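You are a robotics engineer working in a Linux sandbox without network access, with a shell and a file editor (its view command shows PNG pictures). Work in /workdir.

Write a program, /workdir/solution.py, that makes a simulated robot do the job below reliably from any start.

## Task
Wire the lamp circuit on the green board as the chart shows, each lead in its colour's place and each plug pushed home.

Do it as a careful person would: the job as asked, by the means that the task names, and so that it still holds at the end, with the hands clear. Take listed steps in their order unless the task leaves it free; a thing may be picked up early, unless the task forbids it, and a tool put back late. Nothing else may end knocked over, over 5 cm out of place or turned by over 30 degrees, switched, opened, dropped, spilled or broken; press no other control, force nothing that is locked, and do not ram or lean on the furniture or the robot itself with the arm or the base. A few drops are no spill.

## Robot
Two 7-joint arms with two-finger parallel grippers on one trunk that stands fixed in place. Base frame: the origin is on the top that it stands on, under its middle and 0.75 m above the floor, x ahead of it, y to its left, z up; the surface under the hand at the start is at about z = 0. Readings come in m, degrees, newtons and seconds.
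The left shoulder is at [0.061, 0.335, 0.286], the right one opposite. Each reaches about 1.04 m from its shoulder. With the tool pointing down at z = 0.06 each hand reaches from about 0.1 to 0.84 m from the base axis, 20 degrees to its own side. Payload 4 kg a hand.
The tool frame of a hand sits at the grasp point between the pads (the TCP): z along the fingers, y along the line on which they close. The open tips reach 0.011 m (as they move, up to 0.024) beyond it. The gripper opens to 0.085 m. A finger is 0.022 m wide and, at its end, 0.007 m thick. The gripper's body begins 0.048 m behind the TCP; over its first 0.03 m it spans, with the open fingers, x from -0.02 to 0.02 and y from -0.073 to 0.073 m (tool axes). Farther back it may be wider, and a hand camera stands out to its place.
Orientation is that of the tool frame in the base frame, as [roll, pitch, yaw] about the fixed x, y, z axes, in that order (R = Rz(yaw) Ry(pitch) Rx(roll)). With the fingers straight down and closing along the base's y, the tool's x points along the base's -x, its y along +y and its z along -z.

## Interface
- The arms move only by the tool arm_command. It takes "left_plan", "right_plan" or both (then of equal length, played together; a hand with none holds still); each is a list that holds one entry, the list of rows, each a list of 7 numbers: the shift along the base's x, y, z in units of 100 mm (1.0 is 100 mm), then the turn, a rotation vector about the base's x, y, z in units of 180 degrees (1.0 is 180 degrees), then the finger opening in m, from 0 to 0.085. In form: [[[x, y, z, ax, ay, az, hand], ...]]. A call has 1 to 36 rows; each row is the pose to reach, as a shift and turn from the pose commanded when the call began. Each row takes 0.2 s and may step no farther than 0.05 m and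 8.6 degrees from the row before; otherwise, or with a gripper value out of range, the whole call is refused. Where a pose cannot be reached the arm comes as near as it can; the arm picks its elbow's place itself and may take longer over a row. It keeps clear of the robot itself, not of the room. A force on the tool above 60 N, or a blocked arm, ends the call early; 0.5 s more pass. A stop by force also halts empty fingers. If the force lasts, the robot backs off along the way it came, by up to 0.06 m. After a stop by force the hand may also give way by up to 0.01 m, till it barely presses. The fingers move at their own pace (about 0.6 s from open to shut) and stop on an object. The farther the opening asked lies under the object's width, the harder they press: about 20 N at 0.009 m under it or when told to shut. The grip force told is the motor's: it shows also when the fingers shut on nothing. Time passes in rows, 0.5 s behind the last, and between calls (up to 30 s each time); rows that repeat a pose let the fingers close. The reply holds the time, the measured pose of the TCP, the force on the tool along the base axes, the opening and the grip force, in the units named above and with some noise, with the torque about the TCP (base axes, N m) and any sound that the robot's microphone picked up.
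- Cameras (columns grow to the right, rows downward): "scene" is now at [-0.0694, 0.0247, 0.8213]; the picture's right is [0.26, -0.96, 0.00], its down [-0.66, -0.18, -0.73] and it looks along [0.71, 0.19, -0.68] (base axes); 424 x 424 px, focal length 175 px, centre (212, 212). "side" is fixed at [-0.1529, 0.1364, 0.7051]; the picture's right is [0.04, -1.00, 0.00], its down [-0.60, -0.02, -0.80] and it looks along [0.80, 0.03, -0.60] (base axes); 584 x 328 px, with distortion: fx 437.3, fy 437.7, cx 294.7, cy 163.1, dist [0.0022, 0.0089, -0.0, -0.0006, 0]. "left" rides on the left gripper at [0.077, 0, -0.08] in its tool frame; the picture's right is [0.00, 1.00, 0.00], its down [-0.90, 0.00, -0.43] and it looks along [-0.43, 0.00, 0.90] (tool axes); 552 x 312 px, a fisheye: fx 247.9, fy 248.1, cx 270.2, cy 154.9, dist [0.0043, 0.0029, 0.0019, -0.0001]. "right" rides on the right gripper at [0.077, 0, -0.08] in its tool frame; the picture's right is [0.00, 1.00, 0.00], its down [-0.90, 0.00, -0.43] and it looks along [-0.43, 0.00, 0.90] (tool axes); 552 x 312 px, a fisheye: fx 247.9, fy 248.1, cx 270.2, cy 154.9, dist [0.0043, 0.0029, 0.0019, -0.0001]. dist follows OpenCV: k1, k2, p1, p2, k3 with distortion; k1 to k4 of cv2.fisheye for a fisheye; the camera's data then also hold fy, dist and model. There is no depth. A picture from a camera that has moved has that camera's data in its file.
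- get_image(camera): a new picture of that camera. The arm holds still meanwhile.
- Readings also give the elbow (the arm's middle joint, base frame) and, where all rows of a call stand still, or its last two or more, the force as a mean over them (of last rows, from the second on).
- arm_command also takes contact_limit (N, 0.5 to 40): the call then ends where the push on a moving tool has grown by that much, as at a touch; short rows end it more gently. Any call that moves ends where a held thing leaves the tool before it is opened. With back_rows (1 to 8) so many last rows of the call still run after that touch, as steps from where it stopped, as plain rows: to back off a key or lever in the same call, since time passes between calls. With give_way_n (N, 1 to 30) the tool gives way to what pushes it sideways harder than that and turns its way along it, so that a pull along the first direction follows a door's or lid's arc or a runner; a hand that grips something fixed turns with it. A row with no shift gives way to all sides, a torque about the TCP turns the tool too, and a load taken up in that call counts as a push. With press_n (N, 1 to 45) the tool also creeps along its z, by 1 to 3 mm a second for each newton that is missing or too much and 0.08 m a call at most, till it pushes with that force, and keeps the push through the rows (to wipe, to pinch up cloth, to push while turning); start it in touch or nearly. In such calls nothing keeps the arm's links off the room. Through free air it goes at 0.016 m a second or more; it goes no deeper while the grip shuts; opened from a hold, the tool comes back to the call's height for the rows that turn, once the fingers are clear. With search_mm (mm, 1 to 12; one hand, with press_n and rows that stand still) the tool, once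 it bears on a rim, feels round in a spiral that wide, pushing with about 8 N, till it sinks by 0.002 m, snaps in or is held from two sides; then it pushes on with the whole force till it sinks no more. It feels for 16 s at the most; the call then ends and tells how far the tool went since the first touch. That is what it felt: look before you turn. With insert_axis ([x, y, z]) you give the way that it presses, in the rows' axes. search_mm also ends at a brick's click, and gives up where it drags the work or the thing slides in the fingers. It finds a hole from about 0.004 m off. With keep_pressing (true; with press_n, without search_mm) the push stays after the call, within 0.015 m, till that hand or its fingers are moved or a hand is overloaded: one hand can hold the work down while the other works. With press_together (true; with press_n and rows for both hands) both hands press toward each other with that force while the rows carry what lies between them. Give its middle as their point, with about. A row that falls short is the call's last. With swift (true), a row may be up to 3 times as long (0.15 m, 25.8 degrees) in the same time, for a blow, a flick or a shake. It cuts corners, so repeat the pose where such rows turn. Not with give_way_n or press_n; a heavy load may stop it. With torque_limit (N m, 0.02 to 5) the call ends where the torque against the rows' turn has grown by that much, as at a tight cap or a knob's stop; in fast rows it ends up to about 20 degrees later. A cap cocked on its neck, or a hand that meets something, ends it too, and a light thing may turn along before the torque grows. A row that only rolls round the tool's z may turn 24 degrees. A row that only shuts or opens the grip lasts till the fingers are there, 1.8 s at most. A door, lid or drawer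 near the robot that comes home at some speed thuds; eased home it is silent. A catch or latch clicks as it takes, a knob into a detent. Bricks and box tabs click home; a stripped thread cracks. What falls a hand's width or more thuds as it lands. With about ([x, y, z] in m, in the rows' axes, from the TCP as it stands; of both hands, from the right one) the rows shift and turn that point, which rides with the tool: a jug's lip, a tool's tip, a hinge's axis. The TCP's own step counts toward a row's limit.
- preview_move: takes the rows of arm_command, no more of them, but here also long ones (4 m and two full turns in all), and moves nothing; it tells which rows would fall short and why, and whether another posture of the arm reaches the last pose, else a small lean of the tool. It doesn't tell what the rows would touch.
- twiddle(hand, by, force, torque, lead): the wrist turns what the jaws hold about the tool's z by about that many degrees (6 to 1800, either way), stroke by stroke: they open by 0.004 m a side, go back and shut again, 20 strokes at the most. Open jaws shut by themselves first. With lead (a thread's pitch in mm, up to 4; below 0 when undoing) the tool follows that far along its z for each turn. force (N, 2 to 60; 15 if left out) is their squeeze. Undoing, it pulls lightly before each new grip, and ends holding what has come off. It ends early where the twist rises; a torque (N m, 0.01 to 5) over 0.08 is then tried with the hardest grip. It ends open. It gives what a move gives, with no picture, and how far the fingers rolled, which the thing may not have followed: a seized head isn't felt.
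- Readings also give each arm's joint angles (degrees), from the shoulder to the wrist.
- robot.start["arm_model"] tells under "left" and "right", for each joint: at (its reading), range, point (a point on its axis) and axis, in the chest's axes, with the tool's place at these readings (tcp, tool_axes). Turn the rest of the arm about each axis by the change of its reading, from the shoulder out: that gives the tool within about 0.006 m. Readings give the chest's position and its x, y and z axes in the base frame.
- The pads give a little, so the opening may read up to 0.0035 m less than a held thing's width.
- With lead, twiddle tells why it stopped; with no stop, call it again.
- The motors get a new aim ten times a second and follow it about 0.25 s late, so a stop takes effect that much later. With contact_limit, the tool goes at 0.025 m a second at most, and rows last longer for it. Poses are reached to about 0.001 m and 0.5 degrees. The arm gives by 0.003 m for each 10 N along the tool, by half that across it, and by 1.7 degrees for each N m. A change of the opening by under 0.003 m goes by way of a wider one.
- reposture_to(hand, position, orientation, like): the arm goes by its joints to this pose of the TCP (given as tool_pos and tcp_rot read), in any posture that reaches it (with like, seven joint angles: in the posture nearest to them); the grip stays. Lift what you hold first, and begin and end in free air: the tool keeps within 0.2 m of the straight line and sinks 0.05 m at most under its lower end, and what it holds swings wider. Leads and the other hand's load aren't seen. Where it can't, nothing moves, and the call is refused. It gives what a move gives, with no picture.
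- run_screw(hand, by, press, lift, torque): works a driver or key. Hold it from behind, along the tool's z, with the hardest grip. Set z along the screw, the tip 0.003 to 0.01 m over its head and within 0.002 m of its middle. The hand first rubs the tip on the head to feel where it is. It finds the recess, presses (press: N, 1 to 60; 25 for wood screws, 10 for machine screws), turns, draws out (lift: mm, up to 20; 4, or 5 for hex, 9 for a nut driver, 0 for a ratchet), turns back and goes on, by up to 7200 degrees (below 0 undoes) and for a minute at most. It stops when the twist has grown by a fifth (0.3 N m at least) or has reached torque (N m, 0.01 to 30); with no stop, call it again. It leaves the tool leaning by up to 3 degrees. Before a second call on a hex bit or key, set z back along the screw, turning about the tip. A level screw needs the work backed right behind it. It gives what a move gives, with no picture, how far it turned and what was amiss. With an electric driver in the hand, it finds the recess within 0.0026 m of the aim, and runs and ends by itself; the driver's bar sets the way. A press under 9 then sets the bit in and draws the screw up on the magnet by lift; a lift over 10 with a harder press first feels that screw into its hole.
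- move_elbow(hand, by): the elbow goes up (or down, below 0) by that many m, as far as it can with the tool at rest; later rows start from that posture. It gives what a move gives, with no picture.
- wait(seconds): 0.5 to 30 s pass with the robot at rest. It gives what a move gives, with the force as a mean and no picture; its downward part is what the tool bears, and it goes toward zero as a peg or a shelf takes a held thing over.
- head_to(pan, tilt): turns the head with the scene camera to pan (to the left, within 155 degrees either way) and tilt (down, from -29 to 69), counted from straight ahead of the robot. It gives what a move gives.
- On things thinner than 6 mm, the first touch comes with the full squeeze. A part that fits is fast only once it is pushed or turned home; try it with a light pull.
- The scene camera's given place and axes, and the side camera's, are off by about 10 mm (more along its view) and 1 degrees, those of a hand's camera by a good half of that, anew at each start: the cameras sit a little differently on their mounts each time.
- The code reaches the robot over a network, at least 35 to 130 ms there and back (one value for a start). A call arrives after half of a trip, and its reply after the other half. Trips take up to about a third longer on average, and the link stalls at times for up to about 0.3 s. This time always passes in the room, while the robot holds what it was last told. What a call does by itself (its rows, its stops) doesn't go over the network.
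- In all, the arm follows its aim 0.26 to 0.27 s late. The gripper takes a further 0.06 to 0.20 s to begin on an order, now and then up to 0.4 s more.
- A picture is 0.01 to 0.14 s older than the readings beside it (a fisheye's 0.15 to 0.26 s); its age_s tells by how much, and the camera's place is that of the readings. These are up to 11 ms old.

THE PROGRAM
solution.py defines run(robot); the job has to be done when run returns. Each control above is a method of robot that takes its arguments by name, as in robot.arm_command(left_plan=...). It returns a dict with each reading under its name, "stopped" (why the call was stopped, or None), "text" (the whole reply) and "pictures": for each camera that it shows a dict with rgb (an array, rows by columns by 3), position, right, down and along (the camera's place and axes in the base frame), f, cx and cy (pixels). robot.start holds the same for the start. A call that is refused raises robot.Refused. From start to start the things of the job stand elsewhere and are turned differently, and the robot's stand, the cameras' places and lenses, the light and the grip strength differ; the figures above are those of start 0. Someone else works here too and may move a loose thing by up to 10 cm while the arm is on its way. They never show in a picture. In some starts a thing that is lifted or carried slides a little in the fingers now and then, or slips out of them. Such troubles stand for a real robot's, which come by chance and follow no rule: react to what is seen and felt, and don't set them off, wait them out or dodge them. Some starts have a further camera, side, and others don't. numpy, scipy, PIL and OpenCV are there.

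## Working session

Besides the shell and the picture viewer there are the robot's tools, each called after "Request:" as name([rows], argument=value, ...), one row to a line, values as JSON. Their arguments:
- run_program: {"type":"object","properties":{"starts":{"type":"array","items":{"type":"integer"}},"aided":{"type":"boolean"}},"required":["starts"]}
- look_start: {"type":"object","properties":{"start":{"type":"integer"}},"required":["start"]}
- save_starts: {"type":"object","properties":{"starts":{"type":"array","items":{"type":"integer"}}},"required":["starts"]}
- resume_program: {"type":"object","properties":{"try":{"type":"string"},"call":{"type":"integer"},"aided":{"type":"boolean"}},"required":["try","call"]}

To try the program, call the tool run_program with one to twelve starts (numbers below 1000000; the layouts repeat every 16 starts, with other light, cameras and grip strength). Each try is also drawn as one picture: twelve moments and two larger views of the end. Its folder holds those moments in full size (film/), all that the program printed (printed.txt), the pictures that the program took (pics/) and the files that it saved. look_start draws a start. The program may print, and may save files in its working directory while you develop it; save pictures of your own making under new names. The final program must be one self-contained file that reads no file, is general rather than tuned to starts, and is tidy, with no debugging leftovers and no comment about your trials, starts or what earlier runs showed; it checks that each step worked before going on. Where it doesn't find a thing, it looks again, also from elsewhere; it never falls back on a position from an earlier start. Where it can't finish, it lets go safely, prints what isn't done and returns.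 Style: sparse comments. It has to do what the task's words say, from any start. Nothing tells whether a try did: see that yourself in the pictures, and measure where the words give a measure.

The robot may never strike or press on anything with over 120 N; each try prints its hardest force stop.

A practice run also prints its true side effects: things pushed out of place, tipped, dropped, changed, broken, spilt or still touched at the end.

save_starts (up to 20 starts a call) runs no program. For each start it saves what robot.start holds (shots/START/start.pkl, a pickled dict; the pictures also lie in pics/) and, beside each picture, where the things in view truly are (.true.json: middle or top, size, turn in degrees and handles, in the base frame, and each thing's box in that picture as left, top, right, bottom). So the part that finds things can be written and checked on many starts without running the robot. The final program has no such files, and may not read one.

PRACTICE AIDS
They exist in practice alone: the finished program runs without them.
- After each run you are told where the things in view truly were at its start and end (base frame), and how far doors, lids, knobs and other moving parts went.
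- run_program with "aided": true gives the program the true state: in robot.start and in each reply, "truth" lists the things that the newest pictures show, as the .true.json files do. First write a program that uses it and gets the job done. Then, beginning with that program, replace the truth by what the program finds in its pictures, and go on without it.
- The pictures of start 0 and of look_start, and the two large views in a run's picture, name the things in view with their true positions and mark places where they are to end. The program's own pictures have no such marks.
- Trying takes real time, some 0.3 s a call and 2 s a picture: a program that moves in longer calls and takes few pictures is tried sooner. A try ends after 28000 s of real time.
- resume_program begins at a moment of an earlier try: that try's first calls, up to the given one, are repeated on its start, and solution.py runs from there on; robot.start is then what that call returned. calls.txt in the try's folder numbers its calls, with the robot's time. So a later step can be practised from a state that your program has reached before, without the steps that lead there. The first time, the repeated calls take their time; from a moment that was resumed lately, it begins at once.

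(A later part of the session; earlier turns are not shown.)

```bash
cd /workdir && cat src/e_job.py
```

```text
# ---------------------------------------------------------------- the job

GRIP_BACK = 0.021
PLUG_TURN = -95.0
# Where to feel for a hole, ahead and across from the aim; the hand's camera judges distance less well than direction.
POKES = sorted(((0.0013 * i - 0.0005, 0.00075 * j) for i in range(-5, 6) for j in range(-3, 4) if (i + j) % 2 == 0),
               key=lambda spot: (1 + (spot[0] / 0.0015 + 0.6) ** 2) * (1 + (spot[1] / 0.0011) ** 2) ** 1.5)[:28]


def box_distance(points, low, high):
    q = np.maximum(np.asarray(low) - points, points - np.asarray(high))
    return np.linalg.norm(np.maximum(q, 0), axis=-1) + np.minimum(q.max(-1), 0)


def grasp_pose(plug, lean, skew=0.0, aside=0.0, depth=0.0056):
    """Place and angles of a hand that leans back over the wire by lean, its finger corners depth under the axis."""
    angles = (working_turn(azimuth(plug.axis) + skew), lean - plug.dip)
    corner = plug.at(GRIP_BACK) - depth * plug.R[:, 0] + aside * plug.R[:, 1]
    place = corner - attitude(*angles) @ FINGER_CORNER
    lowest = Frame(place, attitude(*angles)).out(gripper_points(0.02))[:, 2].min()
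    return place + max(0.0, 0.0008 - lowest) * UP, angles


def between_pads(plug):
    """A plug in the tool frame, brought into the middle plane of the jaws."""
    axis = unit(plug.axis * [1, 0, 1])
    return Plug.pointing(plug.at(GRIP_BACK) * [1, 0, 1] + GRIP_BACK * axis, axis, np.array([0.0, 1.0, 0.0]))


class Job:
    def __init__(self, robot):
        self.robot = robot
        self.setbacks = (Trouble, ValueError, robot.Refused)
        self.hand = Hand(robot, "left")
        self.board = self.chart = self.held = self.lay_pose = None
        self.wiring, self.caught = {}, {}
        self.lying = {colour: [] for colour in COLOURS}
        # Sockets that hold a plug, were heard to snap, count as home, and were checked since the last pick.
        self.filled, self.snapped, self.home, self.checked = set(), set(), set(), set()
        self.side = PLUG_TURN
        self.mistaken, self.redone = [], []
        self.tried, self.hoisted = {colour: [] for colour in COLOURS}, set()
        self.room = BOARD_HALF[0] + 0.1

    def socket(self, name):
        return self.board.out([*SOCKETS[name], 0])

    def front_corner(self, end):
        return self.board.out([end * BOARD_HALF[0], -BOARD_HALF[1], -BOARD_TOP])

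    def clearance(self, points, but=None):
        """How far points keep from the board, the chart and the plugs."""
        local = self.board.into(points)
        gaps = [box_distance(local, [*-BOARD_HALF, -1], [*BOARD_HALF, 0])]
        gaps += [box_distance(local, [x - a, y - b, -1], [x + a, y + b, h]) for x, y, a, b, h in PARTS]
        for x, y in (SOCKETS[name] for name in self.filled):
            gaps.append(box_distance(local, [x, y, -1], [x, y, SLEEVE]) - PLUG_R)
        for plug in (plug for plugs in self.lying.values() for plug in plugs):
            if but is None or np.linalg.norm(plug.middle - but.middle) > 0.015:
                gaps.append(box_distance(plug.into(points), [0, 0, -BODY], [0, 0, 0]) - PLUG_R + 0.003)
        if self.chart is not None:
            card = [-CHART_HALF, -0.175, -CHART_DEPTH], [CHART_HALF, CHART_RIDGE, 0]
            gaps.append(box_distance(self.chart.into(points), *card) - 0.01)
        return np.min(gaps + [self.room - local[..., 0]], axis=0).min(-1)

    def within_room(self, place, angles):
        """The pose, drawn back to where the table is known to be free: a wall may stand beyond the lamp's end."""
        farthest = self.board.into(Frame(place, attitude(*angles)).out(gripper_points(0.04)))[:, 0].max()
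        return place - max(0.0, farthest + 0.02 - self.room) * self.board.R[:, 0], angles

    # ---- looking

    def vantage(self, local, turn, tilt):
        """A pose over the board, drawn towards the shoulder as far as the reach asks."""
        place, angles = self.board.out(local), (working_turn(self.board.yaw + turn), tilt)
        for _ in range(20):
            if self.hand.reaches(place, angles):
                break
            place = place + 0.012 * unit((self.hand.shoulder - place) * [1, 1, 0]) * np.sign(
                np.linalg.norm((self.hand.shoulder - place)[:2]) - 0.4)
        return place, angles

    def rise_to(self, place, angles, opening=0.085):
        """Up and out of the wires first, then over with the fingers down; tells whether the hand got there."""
        hand = self.hand
        here, (turn, tilt, _) = hand.tool.o, hand.angles
        if here[2] < 0.18:
            hand.go(self.within_room(np.r_[here[:2], 0.18], (turn, np.clip(tilt, -15, 15))))
        there = hand.go((place, angles), opening=opening)
        if not there:
            hand.straighten()
            there = hand.go((place, angles))
        if place[2] > 0.2:
            hand.straighten()
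        return there

    def find_board(self):
        pictures = self.robot.start["pictures"]
        sights = [spot_board(View(pictures[name]), lifts=(-0.015, 0.015))
                  for name in ("left", "right") if name in pictures]
        for pan, tilt in ((None, None), (30, 50), (0, 55), (60, 50), (-30, 50)):
            if max((score for score, _ in sights), default=0) > 0.45:
                break
            if pan is not None:
                self.robot.head_to(pan=pan, tilt=tilt)
            sights.append(spot_board(View(self.robot.get_image(camera="scene")["pictures"]["scene"])))
        score, guess = max(sights, key=lambda sight: sight[0])
        if score < 0.3:
            raise Trouble("the board is not to be seen")
        self.board = Frame([*guess.o[:2], BOARD_TOP], guess.R)

    def follow_board(self, view, enough=0.5):
        """The board as this view shows it, also if it has been moved; None if it does not."""
        board, _, met = fit_board([view], self.board, self.hand.mount, False, (5, 3, 2, 2))
        if met < enough:
            _, guess = spot_board(view, self.board)
            if guess is None:
                return None
            board, _, met = fit_board([view], guess, self.hand.mount, False, (10, 6, 3, 2, 2))
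        note("board", board.o, board.yaw, met)
        return board if met >= enough else None

    def survey(self):
        """See the board from all round, which also tells how the hand's camera really sits."""
        hand = self.hand
        tour = [((0, -0.1, 0.26), 90, 5), ((0.1, -0.1, 0.19), 0, 8),
                ((0, -0.13, 0.15), -90, 5), ((0.03, -0.15, 0.12), -150, -8)]
        for _ in range(3):
            views, boards = [], []
            for stop in tour:
                if not self.rise_to(*self.vantage(*stop)):
                    continue
                view = hand.look()
                score, guess = spot_board(view, self.board, np.arange(-0.036, 0.037, 0.012))
                if score < 0.35:
                    score, guess = spot_board(view, lifts=(-0.02, 0, 0.02))
                if score >= 0.35:
                    views.append(view)
                    boards.append(guess)
                    self.board = Frame([*guess.o[:2], BOARD_TOP], guess.R)
            if len(views) >= 3:
                board, mount, _ = fit_board(views, *guess_mount(views, boards), True, (12, 8, 5, 3, 2, 2))
                each = [fit_board([view], board, mount, False, (3, 2)) for view in views]
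                note("survey", board.o, board.yaw, mount, [(np.round((b.o - board.o) * 1e3, 2), round(m, 2)) for b, _, m in each])
                if all(m > 0.5 and np.linalg.norm(b.o - board.o) < 0.001 for b, _, m in each):
                    self.board, hand.mount = board, mount
                    return
            tour.reverse()
        raise Trouble("the board could not be measured")

    def read_chart(self):
        dots = {}
        for x, z, tilt in ((0, 0.25, -24), (-0.08, 0.22, -30), (0.08, 0.22, -30),
                           (-0.16, 0.27, -22), (0.16, 0.27, -22), (0, 0.3, -12)):
            self.rise_to(*self.vantage((x, -0.06, z), -90, tilt))
            view = self.hand.look()
            drawing = spot_chart(view, self.board)
            if drawing is None:
                continue
            self.chart = drawing
            self.hand.ridge = drawing.out([(x, CHART_RIDGE, 0) for x in np.linspace(-CHART_HALF, CHART_HALF, 22)])
            dots.update(read_dots(view, drawing))
            note("chart", drawing.o, dots)
            if sorted(dots.values()) == sorted(2 * COLOURS):
                self.wiring = dots
                return
        raise Trouble("the chart could not be read")

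    def is_loose(self, view, plug):
        """False for what only looks like a lying plug: print, parts of the board, and plugs in sockets."""
        ray = at_height(view, plug.middle, np.arange(PLUG_R, 0.3, 0.004))
        local = self.board.into(ray)
        columns = [(*SOCKETS[name], SLEEVE + 0.01) for name in self.filled] + [(*PARTS[2][:2], PARTS[2][4])]
        if any(box_distance(local, [x, y, 0], [x, y, h]).min() < 0.01 for x, y, h in columns):
            return False
        if self.chart is not None:
            card = [-CHART_HALF, -0.165, -0.1], [CHART_HALF, CHART_RIDGE, 0]
            if box_distance(self.chart.into(ray), *card).min() < 0.002:
                return False
        over_board = (abs(self.board.into(at_height(view, plug.middle, BOARD_TOP))[:2]) < BOARD_HALF).all()
        return over_board == (plug.middle[2] > BOARD_TOP)

    def loose_plugs(self, view, colour, centre, half_x, half_y):
        """The loose plugs of a colour round a centre, the surest first."""
        found = [sight for z in (PLUG_R, BOARD_TOP + PLUG_R)
                 for sight in spot_plugs(view, colour, Frame([*centre[:2], z], self.board.R), half_x, half_y)]
        plugs = []
        for score, plug in sorted(found, key=lambda sight: -sight[0]):
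            if score > 0.62 and self.is_loose(view, plug) and all(
                    np.linalg.norm(plug.middle - other.at(BODY * 0.8)) > 0.03 for other in plugs):
                note("  seen", colour, round(score, 2), self.board.into(plug.middle).round(3), round(wrap(azimuth(plug.axis) - self.board.yaw)))
                plugs.append(plug)
        return plugs

    def open_sockets(self, colour):
        return [name for name in SOCKETS if self.wiring[name] == colour and name not in self.filled]

    def filled_sockets(self, colour):
        return [name for name in SOCKETS if self.wiring[name] == colour and name in self.filled]

    def overview(self, wanted):
        """Find the board and the loose plugs; looks from further places until one of the wanted colour shows."""
        for stop in (((0, -0.17, 0.28), -90, 3), ((-0.18, -0.1, 0.22), -100, 0), ((0.16, -0.08, 0.2), -80, 0),
                     ((0, -0.02, 0.24), -90, 0), ((0, -0.2, 0.2), -170, 0), ((0.05, -0.18, 0.22), 0, 5)):
            self.rise_to(*self.vantage(*stop))
            view = self.hand.look()
            board = self.follow_board(view)
            if board is None:
                continue
            self.board = board
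            for colour in COLOURS:
                count = len(self.open_sockets(colour))
                plugs = self.loose_plugs(view, colour, board.out([0, -0.12, 0]), 0.5, 0.32) if count else []
                plugs = [p for p in plugs if all(np.linalg.norm(p.middle - m) > 0.015 for m in self.mistaken)]
                self.lying[colour] = plugs[:count]
                self.room = max([self.room] + [board.into(plug.middle)[0] + 0.065 for plug in self.lying[colour]])
                if len(self.lying[colour]) == 2:
                    wire = board.into(np.linspace(*(plug.at(SLEEVE) for plug in self.lying[colour]), 80))[:, :2]
                    gaps = box_distance(wire, -BOARD_HALF, BOARD_HALF)
                    if gaps.min() < 0.02:
                        self.caught[colour] = np.sign(wire[gaps.argmin(), 0])
            if self.lying[wanted]:
                return
        self.mistaken, self.lying[wanted] = [], []

    # ---- picking up

    def plan_grasp(self, plug, crowded=False):
        """The best grasp from which the plug can be set upright, if any: cost, place, angles, opening."""
        best = None
        for lean in (50, 45, 40, 55):
            for skew in (0, 8, -8, 16, -16, 24, -24):
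                for opening, aside in ((0.03, 0), (0.023, 0), (0.026, 0.003), (0.026, -0.003)):
                    cost = abs(lean - 50) / 10 + abs(skew) / 8 + abs(aside) * 150
                    cost += (opening < 0.03) * (-0.3 if crowded else 0.3)
                    if best is not None and cost > best[0]:
                        continue
                    place, angles = grasp_pose(plug, lean, skew, aside, 0.0026 if crowded else 0.0056)
                    if not (self.hand.reaches(place, angles) and self.hand.reaches(place + 0.06 * UP, angles)):
                        continue
                    gap = self.clearance(Frame(place, attitude(*angles)).out(gripper_points(opening)), plug)
                    gap += 0.005 * (plug.middle[2] > BOARD_TOP)
                    cost += max(0.0, 0.005 - gap) * 600
                    if gap > 0.0005 and (best is None or cost < best[0]):
                        best = (cost, place, angles, opening)
        return best

    def is_awkward(self, colour, plug):
        """Whether a plug has escaped the fingers twice, or lies on the board, where they may hook a standing wire."""
        escapes = sum(np.linalg.norm(plug.middle - place) < 0.05 for place in self.tried[colour])
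        on_board = box_distance(self.board.into(plug.middle)[:2], -BOARD_HALF, BOARD_HALF) < 0.005
        return escapes > 1 or on_board and colour not in self.hoisted

    def choose(self, colour):
        """Which plug to take and its socket, so that the lead's other end is dragged least."""
        plugs, sockets = self.lying[colour], self.open_sockets(colour)
        if not plugs:
            self.hoisted.discard(colour)
            raise Trouble(f"no loose {colour} plug is to be seen")
        options = []
        for plug in plugs:
            grasp = self.plan_grasp(plug)
            for name in sockets:
                cost = 0.5 if grasp is None else 0.005 * grasp[0]
                cost += 0.5 * np.linalg.norm(plug.middle - self.socket(name)) + 3 * self.is_awkward(colour, plug)
                if colour in self.caught:
                    cost += 3 * np.linalg.norm(plug.middle - self.front_corner(self.caught[colour]))
                for other, rest in ((o, r) for o in plugs for r in sockets if o is not plug and r != name):
                    cost += 0.5 * np.linalg.norm(other.middle - self.socket(rest))
                    cost += 0.5 * abs(np.linalg.norm(other.middle - self.socket(name)) - 0.27)
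                options.append((cost, plug, name))
        return min(options, key=lambda option: option[0])[1:]

    def close_view(self, plug, eyes, lift):
        """Look at a plug, ahead of the fingers, from the first of these (aside, height) that the arm can take."""
< truncated lines 276-505 >
...lace and angles that hold the plug upright with its tip over a socket, or back from there."""
        tilt = -np.degrees(np.arctan2(self.held.axis[0], self.held.axis[2]))
        tip = self.socket(name) + tip_height * UP + back * heading(self.side)
        return tip - attitude(self.side, tilt) @ self.held.at(-PIN), (self.side, tilt)

    def carry(self, colour, name):
        hand = self.hand
        self.side = self.best_turn(name, self.held.o, self.upright(name, 0)[1][1])
        place, angles = self.upright(name, 0.065, 0.06)
        here, turn = hand.tool.o, hand.angles[0]
        lifted = np.r_[here[:2] + 0.35 * (place - here)[:2], max(0.12, here[2])]
        nearly = np.r_[here[:2] + 0.8 * (place - here)[:2], place[2]]
        stops = [(here + 0.03 * UP, hand.angles), self.within_room(lifted, (turn, 5)),
                 (nearly, (angles[0], -10)), (place, angles)]
        if not hand.go(*stops, contact_limit=3.5) and hand.read("grip_width") > 0.009:
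            if not hand.reply["stopped"]:
                raise Trouble("the hand fell short of the socket")
            self.caught[colour] = np.sign(hand.force @ self.board.R[:, 0])
            raise Trouble(f"the {colour} lead is held back")
        for tip_height, back in ((0.022, 0.035), (0.008, 0.0)):
            view = self.check_hold(colour)
            self.aim_at(view, name)
            hand.go(self.upright(name, tip_height, back), pace=0.5)

    def aim_at(self, view, name):
        """Bring the board's place up to date from a low view, which tells left and right better than distance."""
        board = self.follow_board(view, 0.35)
        if board is None:
            raise Trouble("the board is not where it was")
        off = board.out([*SOCKETS[name], 0]) - self.socket(name)
        across = self.hand.tool.R[:, 1]
        note("aim", (off @ across * 1e3).round(2), (off @ np.cross(UP, across) * 1e3).round(2))
        if np.linalg.norm(off) <= 0.002:
            board = Frame(self.board.o + (off @ across) * across * [1, 1, 0], self.board.R)
        self.board = board

    def tip(self):
        return self.hand.tool.out(self.held.at(-PIN))

    def tip_to(self, place, **options):
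        return self.hand.slide_to(place - self.hand.tool.R @ self.held.at(-PIN), **options)

    def wire_across(self, view, name):
        """Whether a wire shows where the plug's body is to sit, or on both sides of its pin."""
        socket = self.socket(name)
        seat = socket + np.array([r * heading(a) + z * UP for r in (0.003, 0.006, 0.008)
                                  for a in range(0, 360, 10) for z in (0.002, 0.006, 0.01)])
        on_ring = np.linalg.norm(at_height(view, seat, BOARD_TOP) - socket, axis=1) < RING_R + 0.003
        flanks = self.held.carried_by(self.hand.tool).out(
            [[(0, y, z) for z in np.linspace(-0.004, 0.016, 21)] for y in (-0.0125, -0.011, 0.011, 0.0125)])
        for colour in COLOURS:
            on_seat, on_flanks = (view.sample(view.share(colour), points) > 0.5 for points in (seat, flanks))
            note("across", colour, np.mean(on_seat & ~(on_ring & (colour == "red"))), on_flanks.any(1))
            if np.mean(on_seat & ~(on_ring & (colour == "red"))) > 0.025 or on_flanks.any(1).all():
                return True
        return False

    def clear_socket(self, colour, name):
        """Swing the plug out and back till no wire lies across the socket; gives the last view."""
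        view = self.check_hold(colour)
        for aside, back in ((0.07, 0), (-0.07, 0), (0.07, -0.05), (-0.07, -0.05)):
            if not self.wire_across(view, name):
                break
            place, angles = self.upright(name, 0.06)
            out = self.within_room(place + aside * heading(self.side + 90) + back * heading(self.side), angles)
            self.hand.go((place, angles), out, contact_limit=3)
            self.hand.go((place, angles), self.upright(name, 0.008), contact_limit=5)
            view = self.check_hold(colour)
        return view

    def poke(self, spot):
        """Lower the pin at a spot, and follow it as long as it slides down a socket's rim; tells whether it is in."""
        self.tip_to(spot + 0.003 * UP)
        last = np.inf
        for _ in range(5):
            self.tip_to(np.r_[spot[:2], BOARD_TOP - 0.004], step=0.001, contact_limit=3.5)
            tip, sideways = self.tip(), self.hand.force * [1, 1, 0]
            note("poke", ((tip - spot) * 1e3).round(2), self.hand.force)
            if tip[2] < BOARD_TOP - 0.002:
                return True
            if tip[2] > last - 0.0003 and np.linalg.norm(sideways) < 2:
                break
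            if np.linalg.norm(sideways) >= 2:
                spot = tip + 0.0005 * unit(sideways)
            last = tip[2]
        return False

    def enter(self, colour, name):
        """Feel the pin into the hole."""
        hand = self.hand
        self.aim_at(self.clear_socket(colour, name), name)
        for ahead, across in POKES:
            note("spot", round(ahead * 1e3, 1), round(across * 1e3, 1))
            if self.poke(self.socket(name) + ahead * heading(self.side) + across * heading(self.side + 90)):
                return
            hand.slide_to(hand.tool.o + 0.008 * UP)
            if hand.read("grip_width") < 0.009:
                # The plug may have stayed behind in the socket.
                self.filled.add(name)
            self.check_hold(colour)
        raise Trouble(f"the pin did not find socket {name}")

    def press(self, travel, force):
        """Push down till the plug snaps home or the force is reached; tells whether it snapped."""
        hand = self.hand
        hand.heard = ""
        hand.slide_to(hand.tool.o - travel * UP, step=0.0012, contact_limit=force)
        note("pressed", (hand.force), hand.heard)
        if hand.force[2] > 3:
            hand.slide_to(hand.tool.o)
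        return "snap" in hand.heard

    def pin_is_in(self):
        """Whether the socket holds the plug against a light push sideways."""
        hand = self.hand
        start = hand.tool.o + 0.001 * UP
        hand.slide_to(start)
        free = hand.slide_to(start + 0.005 * hand.tool.R[:, 1], step=0.0005, contact_limit=2.5)
        hand.slide_to(start)
        note("pin is in", not free)
        return not free

    def standing(self, view, name):
        """How far the plug in a socket seems to stand out, and whether it is clearly "home", "proud" or neither."""
        colour = self.wiring[name]
        front = not (colour == "red" and name in RED_RINGS)
        plug = Plug.pointing(self.socket(name), -UP, self.board.R[:, 0])
        score, slide = slide_plug(view, colour, plug, np.arange(-PIN, 0.002, 0.0005), front)
        plug, met = fit_plug([view], colour, plug.slid(slide), [0.0003, 0.0003, 0.002, 0.03, 0.03], (2, 1.5), front)
        note("stands", name, round(score, 2), round(met, 2), ((plug.o - self.socket(name)) * 1e3).round(1), truth=colour)
        gap = plug.o[2] - BOARD_TOP
        least_score, least_met, play = (0.65, 0.55, 0.0015) if front else (0.55, 0.9, 0.0023)
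        if score > least_score and met > least_met and abs(gap) < play:
            return gap, "home"
        return gap, "proud" if score > least_score - 0.05 and met > least_met and gap > play + 0.0007 else None

    def look_at(self, name):
        view = self.hand.look()
        self.aim_at(view, name)
        note("close look")
        return self.standing(view, name)

    def let_go(self):
        hand = self.hand
        hand.grip(0.026)
        self.held = None
        hand.slide_to(hand.tool.o - 0.04 * hand.tool.R[:, 2])

    def insert(self, colour, name):
        self.enter(colour, name)
        self.snapped.discard(name)
        if self.press(self.tip()[2] - BOARD_TOP + PIN + 0.008, 15):
            self.snapped.add(name)
        elif self.hand.read("grip_width") > 0.004 and not self.pin_is_in():
            raise Trouble(f"the pin missed socket {name}")
        note("front", (self.tip() + PIN * UP - self.socket(name)) * 1e3)
        self.filled.add(name)
        self.let_go()
        if name in self.snapped and self.look_at(name)[1] != "proud":
            self.home.add(name)

    def come_before(self, place, angles):
        """Bring the open fingers from the front to a little short of a pose at a socket."""
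        hand, fingers = self.hand, attitude(*angles)[:, 2]
        if np.linalg.norm(hand.tool.o - place + 0.04 * fingers) > 0.06:
            self.rise_to(place + 0.09 * UP - 0.08 * fingers, (angles[0], -10), 0.026)
            hand.must_go((place - 0.09 * fingers, angles))
        hand.must_go((place - 0.035 * fingers, angles), opening=0.026)

    def push_home(self, name):
        """Take the plug in a socket by its sleeve, and push on its shoulder."""
        hand = self.hand
        corner, tilt = FINGER_CORNER * [-1, 1, 1], -42
        turn = self.best_turn(name, corner + [0.018, 0, 0.02], tilt)

        def pose(height):
            return self.socket(name) + height * UP - attitude(turn, tilt) @ corner, (turn, tilt)

        self.come_before(*pose(NECK))
        gap, state = self.look_at(name)
        height, is_home = NECK + np.clip(gap, 0.001, 0.009), state == "home"
        for _ in range(0 if is_home else 4):
            hand.go(pose(height), pace=0.4)
            width = hand.shut_on(2 * NECK_R)
            note("neck width", width)
            if width < 0.002:
                break
            if 0.0045 < width < 0.0095:
                if self.press(height - NECK + 0.012, 20) or name not in self.snapped and self.press(0.014, 20):
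                    self.snapped.add(name)
                note("corner", hand.tool.out(corner)[2] - BOARD_TOP)
                is_home = name in self.snapped and hand.tool.out(corner)[2] - BOARD_TOP < NECK + 0.004
                break
            height += 0.004 if width > 0.007 else -0.005
            hand.grip(0.026)
        self.let_go()
        if is_home and state != "home" and self.redone.count(name) < 2 and self.look_at(name)[1] == "proud":
            self.redone.append(name)
        elif is_home:
            self.home.add(name)
            self.checked.add(name)
            return
        self.unplug(name)
        raise Trouble(f"the plug did not go home in socket {name}")

    def unplug(self, name):
        """Take the plug in a socket by its body, and draw it out."""
        hand, colour = self.hand, self.wiring[name]
        self.home.discard(name)
        self.filled.discard(name)
        spot = self.free_spot(self.other_end(colour), self.socket(name))
        self.filled.add(name)
        place, angles = self.lay_pose = grasp_pose(spot, 50)
        hold = spot.inside(Frame(place, attitude(*angles)))
        self.side = self.best_turn(name, hold.o, -40)
        note("unplug", name, self.board.into(spot.middle))

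        def pose(gap):
            return self.socket(name) + gap * UP - attitude(self.side, -40) @ hold.o, (self.side, -40)

        self.come_before(*pose(0.0))
        gap, state = self.look_at(name)
        hand.go(pose(np.clip(gap, 0.0, 0.008) if state else 0.001), pace=0.4)
        width = hand.shut_on(2 * PLUG_R)
        if width < 0.002 and state is None:
            self.filled.discard(name)
        if width < 0.01 or not hand.slide_to(hand.tool.o + 0.025 * UP, step=0.002, contact_limit=14):
            self.let_go()
            raise Trouble(f"no plug came out of socket {name}")
        self.filled.discard(name)
        self.held = hold
        self.check_hold(colour)

    def inspect(self):
        """Look at the sockets from low down; a plug that is not seen to be home has to be felt."""
        doubtful = self.home - self.checked
        for x, turn in ((-0.18, -125), (0.05, -105), (-0.07, -105), (0.02, -140), (-0.16, -90), (0.13, -85)):
            if not doubtful:
                break
            self.rise_to(*self.vantage((x, -0.17, 0.13), turn, -28))
            view = self.hand.look()
            self.board = self.follow_board(view) or self.board
            doubtful = {name for name in doubtful if self.standing(view, name)[1] != "home"}
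        self.home -= doubtful
        return not doubtful

    def step(self, colour):
        seated = self.filled_sockets(colour)
        for name in set(seated) - self.home:
            note("== push", name)
            return self.push_home(name)
        self.overview(colour)
        self.checked.clear()
        awkward = [self.is_awkward(colour, plug) for plug in self.lying[colour]]
        if seated and (any(awkward) or not awkward and colour not in self.hoisted):
            note("== relay", colour, seated[0])
            self.unplug(seated[0])
            name = self.hoist(colour)
        else:
            plug, name = self.choose(colour)
            note("== take", colour, self.board.into(plug.middle).round(3), "to", name)
            self.pick(colour, plug)
            if colour in self.caught:
                self.free_wire(colour)
            if any(self.is_awkward(colour, other) for other in self.lying[colour]):
                name = self.hoist(colour)
        self.carry(colour, name)
        self.insert(colour, name)

    def prepare(self):
        Hand(self.robot, "right").go((np.array([0.36, -0.33, 0.3]), (180, 0)))
        self.find_board()
        self.rise_to(np.r_[self.hand.tool.o[:2], 0.37], (165, 0))
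        self.survey()
        self.read_chart()

    def work(self):
        """The shortest link first; a lead that keeps failing waits for the others."""
        self.prepare()
        ends = {colour: [name for name in SOCKETS if self.wiring[name] == colour] for colour in COLOURS}
        order = sorted(COLOURS, key=lambda colour: np.linalg.norm(np.subtract(*map(SOCKETS.get, ends[colour]))))
        failures = dict.fromkeys(order, 0)
        for _ in range(36):
            left = [colour for colour in order if not self.home.issuperset(ends[colour]) and failures[colour] < 8]
            if not left:
                if self.inspect():
                    break
                continue
            colour = min(left, key=lambda colour: failures[colour] // 3)
            try:
                self.step(colour)
            except self.setbacks as trouble:
                print(f"Trying again: {trouble}.")
                failures[colour] += 1
                self.put_down()
            if self.hand.read("grip_width") < self.hand.opening - 0.01:
                raise Trouble("the fingers do not open")

    def withdraw(self):
        self.put_down()
        if self.board is not None:
            self.rise_to(*self.vantage((0, -0.17, 0.28), -90, 3))


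def run(robot):
    job = Job(robot)
    for part in (job.work, job.withdraw):
        try:
            part()
        except job.setbacks as trouble:
            print(f"Stopped: {trouble}.")
    missing = [name for name in SOCKETS if name not in job.home]
    print(f"Not done: no plug is home in {', '.join(missing)}." if missing else "All six plugs are home.")
```

```bash
cd /workdir && sed -n 274,508p src/e_job.py
```

```text
    def close_view(self, plug, eyes, lift):
        """Look at a plug, ahead of the fingers, from the first of these (aside, height) that the arm can take."""
        hand = self.hand
        turn = working_turn(azimuth(plug.axis))
        for angles in ((turn, 28), (turn, 14), (np.clip(turn, -150, 100), 5), (PLUG_TURN, 5)):
            for aside, height in eyes:
                rise = UP - np.tan(np.radians(angles[1] - 19)) * heading(angles[0])
                eye = plug.middle + aside * plug.R[:, 1] + (height + lift) * rise
                place = eye - attitude(*angles) @ hand.camera_at
                points = Frame(place, attitude(*angles)).out(gripper_points(0.04))
                if hand.reaches(place, angles) and self.clearance(points) > 0.015:
                    stops = [(place, angles)]
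                    if abs(angles[0] - hand.angles[0]) > 25:
                        raised = [np.r_[p[:2], max(p[2], 0.2)] for p in (place, (place + hand.tool.o) / 2, hand.tool.o)]
                        upright = next((p for p in raised if hand.reaches(p, (angles[0], 5))), raised[-1])
                        stops.insert(0, self.within_room(upright, (angles[0], 5)))
                    hand.must_go(*stops, opening=0.04)
                    return hand.look()
        raise Trouble("the plug is out of reach")

    def two_views(self, colour, rough, lift):
        """A loose plug as two close views show it: score, share of edges met, plug, the second view."""
        out = np.sign(rough.R[:, 1] @ -self.board.R[:, 1]) or 1.0
        first = self.close_view(rough, [(0.11 * out, 0.2), (0.07 * out, 0.21), (-0.11 * out, 0.2),
                                        (0.06 * out, 0.25)], lift)
        plugs = self.loose_plugs(first, colour, rough.middle, 0.14, 0.14)
        if not plugs:
            self.mistaken.append(rough.middle)
            raise Trouble(f"the {colour} plug is not where it seemed to be")
        seen = min(plugs, key=lambda plug: np.linalg.norm(plug.middle - rough.middle) + 0.03 * plugs.index(plug))
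        side = np.sign((first.camera.o - seen.middle) @ seen.R[:, 1])
        second = self.close_view(seen, [(-0.05 * side, 0.18), (-0.05 * side, 0.21), (-0.02 * side, 0.2),
                                        (0.015 * side, 0.18), (-0.04 * side, 0.25)], lift)
        score, plug = cross_bearings(first, second, colour, seen)
        plug, met = fit_plug([first, second], colour, plug, [0.003, 0.003, 0.005, 0.1, 0.1])
        note("measured", round(score, 2), round(met, 2), plug.at(0.0135), plug.dip, truth=colour)
        return score, met, plug, second

    def measure(self, colour, rough):
        """The pose of a loose plug, and whether another lead lies against it."""
        # From higher up, the fingers cannot brush a wire and move the plug between the views.
        for lift in (0.0, 0.07):
            score, met, plug, view = self.two_views(colour, rough, lift)
            if score > 0.88:
                break
        if score < 0.6 or met < 0.6:
            self.mistaken.append(rough.middle)
            raise Trouble(f"two views of the {colour} plug do not agree")
        rest = PLUG_R + BODY / 2 * abs(plug.axis[2])
        if plug.middle[2] < rest + 0.002:
            axis = plug.axis if abs(plug.dip) > 3 else heading(azimuth(plug.axis))
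            plug = Plug.pointing(np.r_[plug.middle[:2], PLUG_R + BODY / 2 * abs(axis[2])] + BODY / 2 * axis, axis)
        beside = np.array([plug.at(back) + side * aside * plug.R[:, 1] - 0.0045 * UP for side in (-1, 1)
                           for back in np.arange(0.012, 0.034, 0.003) for aside in np.arange(0.006, 0.025, 0.002)])
        crowded = any((view.sample(view.share(other), beside) > 0.5).sum() > 1 for other in COLOURS if other != colour)
        return Plug.pointing(plug.o, plug.axis), crowded

    def pick(self, colour, rough):
        hand = self.hand
        self.tried[colour].append(rough.middle)
        plug, crowded = self.measure(colour, rough)
        self.lying[colour] = [other for other in self.lying[colour] if other is not rough]
        grasp = self.plan_grasp(plug, crowded)
        if grasp is None:
            self.shift(colour, plug)
            raise Trouble(f"the {colour} plug lay awkwardly")
        _, place, angles, opening = grasp
        note("grasp", grasp, crowded)
        hand.go(((hand.tool.o + place + 0.05 * UP) / 2, (hand.angles[:2] + angles) / 2), opening=opening)
        hand.must_go((place + 0.05 * UP, angles))
        hand.must_go((place + 0.018 * UP, angles), pace=0.5)
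        view = hand.look()
        again, met = fit_plug([view], colour, plug, [0.0001, 0.003, 0.003, 0.1, 0.002])
        note("again", (again.o - plug.o) * 1e3, met)
        if met < 0.55 or np.linalg.norm(again.middle - plug.middle) > 0.004:
            raise Trouble(f"the {colour} plug has moved")
        hand.slide_to(place + (again.middle - plug.middle) * [1, 1, 0], step=0.004)
        if hand.force[2] > 2 or hand.reply["stopped"]:
            hand.slide_to(hand.tool.o + 0.0005 * UP)
        width = hand.shut_on(2 * PLUG_R)
        self.held = between_pads(again.inside(hand.tool))
        self.lay_pose = hand.tool.o, hand.angles
        if not 0.0105 < width < 0.0148:
            raise Trouble(f"the fingers shut to {width * 1000:.0f} mm, not on the plug alone")
        if plug.middle[2] > 2 * PLUG_R:
            self.lay_pose = grasp_pose(self.free_spot(self.other_end(colour), plug.middle), angles[1] + plug.dip)
        hand.slide_to(hand.tool.o + 0.03 * UP - 0.01 * heading(azimuth(plug.axis)))
        self.check_hold(colour)
        self.tried[colour].pop()
        self.hoisted.discard(colour)

    def other_end(self, colour):
        ends = [self.socket(name) for name in self.filled_sockets(colour)]
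        return (ends + [plug.middle for plug in self.lying[colour]] + [self.board.o])[0]

    def free_spot(self, other_end, near):
        """How a plug could lie in front of the board, slack and easy to take."""
        options = []
        for x, y in product(np.linspace(-0.24, 0.18, 8), (-0.15, -0.2)):
            middle = self.board.out([x, y, PLUG_R - BOARD_TOP])
            axis = heading(azimuth(middle - other_end))
            plug = Plug.pointing(middle + BODY / 2 * axis, axis)
            cost = abs(np.linalg.norm(middle - other_end) - 0.25) + 0.2 * np.linalg.norm(middle - near)
            options.append((cost + 4 * max(0.0, 0.045 - self.clearance(middle[None])), plug))
        plugs = [plug for _, plug in sorted(options, key=lambda option: option[0])]
        return next((plug for plug in plugs if self.plan_grasp(plug)), plugs[0])

    def shift(self, colour, plug):
        """Take a plug from above, any way round that fits, to lay it elsewhere."""
        hand, options = self.hand, []
        for skew, opening, cost in ((0, 0.024, 0), (25, 0.032, 2), (-25, 0.032, 2), (90, 0.064, 5)):
            for flip, tilt, aside in product((0, 180), (0, 15, -15), (0, 0.009, -0.009)):
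                angles = (working_turn(azimuth(plug.axis) + skew + flip), tilt)
                points = gripper_points(opening) @ attitude(*angles).T
                place = plug.middle + aside * heading(angles[0]) - attitude(*angles) @ [0, 0, FINGER_CORNER[2]]
                place[2] = max(plug.middle[2] - 0.005, 0.001) - points[:, 2].min()
                gap = self.clearance(place + points, plug) + 0.005 * (plug.middle[2] > BOARD_TOP)
                if gap > 0.0005 and hand.reaches(place, angles) and hand.reaches(place + 0.08 * UP, angles):
                    options.append((cost + abs(tilt) / 30 + abs(aside) * 80 + max(0.0, 0.005 - gap) * 600
                                    + abs(angles[0] - PLUG_TURN) / 500, place, angles, opening, skew, flip))
        if not options:
            raise Trouble(f"the {colour} plug cannot be gripped where it lies")
        _, place, (turn, tilt), opening, skew, flip = min(options, key=lambda option: option[0])
        note("shift", place, turn, tilt, opening, skew, flip)
        self.rise_to(np.r_[place[:2], 0.2], (turn, 0), opening)
        hand.must_go((place + 0.03 * UP, (turn, tilt)))
        hand.slide_to(place, step=0.004, contact_limit=5)
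        if hand.shut_on(2 * PLUG_R) < 0.002:
            return
        spot = self.free_spot(self.other_end(colour), plug.middle)
        pointing = azimuth(plug.axis) if skew == 90 else turn + flip
        angles = (np.clip(turn + wrap(azimuth(spot.axis) - pointing), -190, 150), tilt)
        self.held = plug.inside(hand.tool)
        self.lay_pose = spot.middle + 0.002 * UP - attitude(*angles) @ self.held.middle, angles

    def free_wire(self, colour):
        """Draw the wire out to the front, in case a corner of the board rests on it."""
        hand = self.hand
        end = self.caught.pop(colour)
        corner, outward = self.front_corner(end), self.board.R @ unit([0.3 * end, -1, 0])
        tail = self.held.at(SLEEVE)
        length = np.linalg.norm((hand.tool.out(tail) - corner)[:2])
        if length > 0.16 or self.board.into(hand.tool.o)[0] * end < BOARD_HALF[0] - 0.05:
            return
        turn, tilt, _ = hand.angles
        angles = (turn + np.clip(azimuth(outward) - turn, -45, 45), tilt)
        hand.must_go(*((corner + reach * outward + 0.025 * UP - attitude(*angles) @ tail, angles)
                       for reach in (max(0.75 * length, 0.03), length + 0.045)), contact_limit=12)
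        note("freed", length, hand.force)
        self.check_hold(colour)

    def hoist(self, colour):
        """Lift the whole lead by the held plug, and trail it out in front of the board; gives the plug's socket."""
        hand = self.hand
        self.lying[colour], self.tried[colour] = [], []
        self.hoisted.add(colour)
        self.caught.pop(colour, None)

        def over(x, y, z):
            return self.vantage((x, y, z), PLUG_TURN - self.board.yaw, 0)

        def room_in(lane):
            return min(self.clearance(self.board.out([(x, lane, PLUG_R - BOARD_TOP) for x in (-0.25, -0.22)])), 0.05)

        here, top = hand.tool.o, over(-0.03, -0.22, 0.41)
        halfway = self.within_room(np.r_[(here + top[0])[:2] / 2, 0.2], (hand.angles[0], 0))
        hangs = hand.go((here + 0.04 * UP, hand.angles), halfway, top, contact_limit=4)
        note("hoisted", hangs, hand.force)
        self.check_hold(colour)
        lane = max((-0.17, -0.15, -0.19, -0.13), key=room_in)
        note("lane", lane)
        if hangs:
            hand.go(over(-0.32, lane - 0.05, 0.4), over(-0.3, lane - 0.04, 0.3), over(-0.08, lane - 0.02, 0.16),
                    over(0.13, lane, 0.09), contact_limit=4)
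        else:
            hand.go(over(0, -0.17, 0.1), contact_limit=4)
        return max(self.open_sockets(colour), key=SOCKETS.get)

    def check_hold(self, colour):
        """See how the plug sits in the fingers now; gives the view."""
        hand = self.hand
        if hand.read("grip_width") < 0.009:
            self.held = None
            raise Trouble(f"the {colour} plug slipped out")
        view = hand.look()
        plug = between_pads(self.held).carried_by(hand.tool)
        score, slide = slide_plug(view, colour, plug, np.arange(-0.014, 0.0141, 0.0005))
        plug, met = fit_plug([view], colour, plug.slid(slide), [0.0001, 0.0001, 0.004, 0.002, 0.002], (3, 2, 1.5))
        note("hold", round(score, 2), round(met, 2), (self.held.into(plug.inside(hand.tool).o) * 1e3).round(2), plug.at(0.0125), plug.dip, truth=colour)
        if score < 0.2 or met < 0.2:
            raise Trouble(f"the {colour} plug does not sit right in the fingers")
        self.held = plug.inside(hand.tool)
        return view

    def put_down(self):
        """Lay the held plug back where it was taken, or just open, and draw back."""
        hand = self.hand
        if self.held is not None:
            place, angles = self.lay_pose
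            away = np.linalg.norm((hand.tool.o - place)[:2]) > 0.03 or abs(hand.angles[0] - angles[0]) > 20
            if away and hand.read("grip_width") > 0.002:
                here = np.r_[hand.tool.o[:2], max(0.12, hand.tool.o[2])]
                halfway = np.r_[(here + place)[:2] / 2, 0.12], ((hand.angles[0] + angles[0]) / 2, 0)
                above = np.r_[place[:2], 0.11], (angles[0], min(angles[1], 15))
                hand.go((here, hand.angles), halfway, above, (place + 0.04 * UP, angles), contact_limit=8)
            if np.linalg.norm((hand.tool.o - place)[:2]) < 0.03 and hand.read("grip_width") > 0.002:
                hand.slide_to(place + 0.002 * UP, step=0.004, contact_limit=8)
        self.held = None
        if hand.opening < 0.02:
            hand.grip(min(hand.read("grip_width") + 0.014, 0.085))
        if hand.tool.o[2] < 0.12:
            hand.slide_to(hand.tool.o - 0.04 * hand.tool.R[:, 2])

    # ---- plugging in

    def best_turn(self, name, point, tilt):
        """The side from which to bring a point of the tool to a socket, clear of the plugs round it."""
        options = []
        for turn in PLUG_TURN + np.arange(-50, 71, 5):
            home = self.socket(name) - attitude(turn, tilt) @ point
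            way = home, home + 0.07 * UP, home + 0.09 * UP + 0.06 * heading(turn)
            if all(self.hand.reaches(place, (turn, tilt)) for place in way):
                lane = Frame.level(*self.socket(name), turn)
                gap = min([0.05] + [box_distance(lane.into(self.socket(other)), [-0.015, 0, 0], [0.11, 0, 0])
                                    for other in self.filled - {name}])
                options.append((abs(turn - PLUG_TURN) / 3000 - gap, turn))
        if not options:
            raise Trouble(f"socket {name} is out of reach")
        return min(options)[1]

    def upright(self, name, tip_height, back=0.0):
        """Place and angles that hold the plug upright with its tip over a socket, or back from there."""
        tilt = -np.degrees(np.arctan2(self.held.axis[0], self.held.axis[2]))
        tip = self.socket(name) + tip_height * UP + back * heading(self.side)
        return tip - attitude(self.side, tilt) @ self.held.at(-PIN), (self.side, tilt)
```

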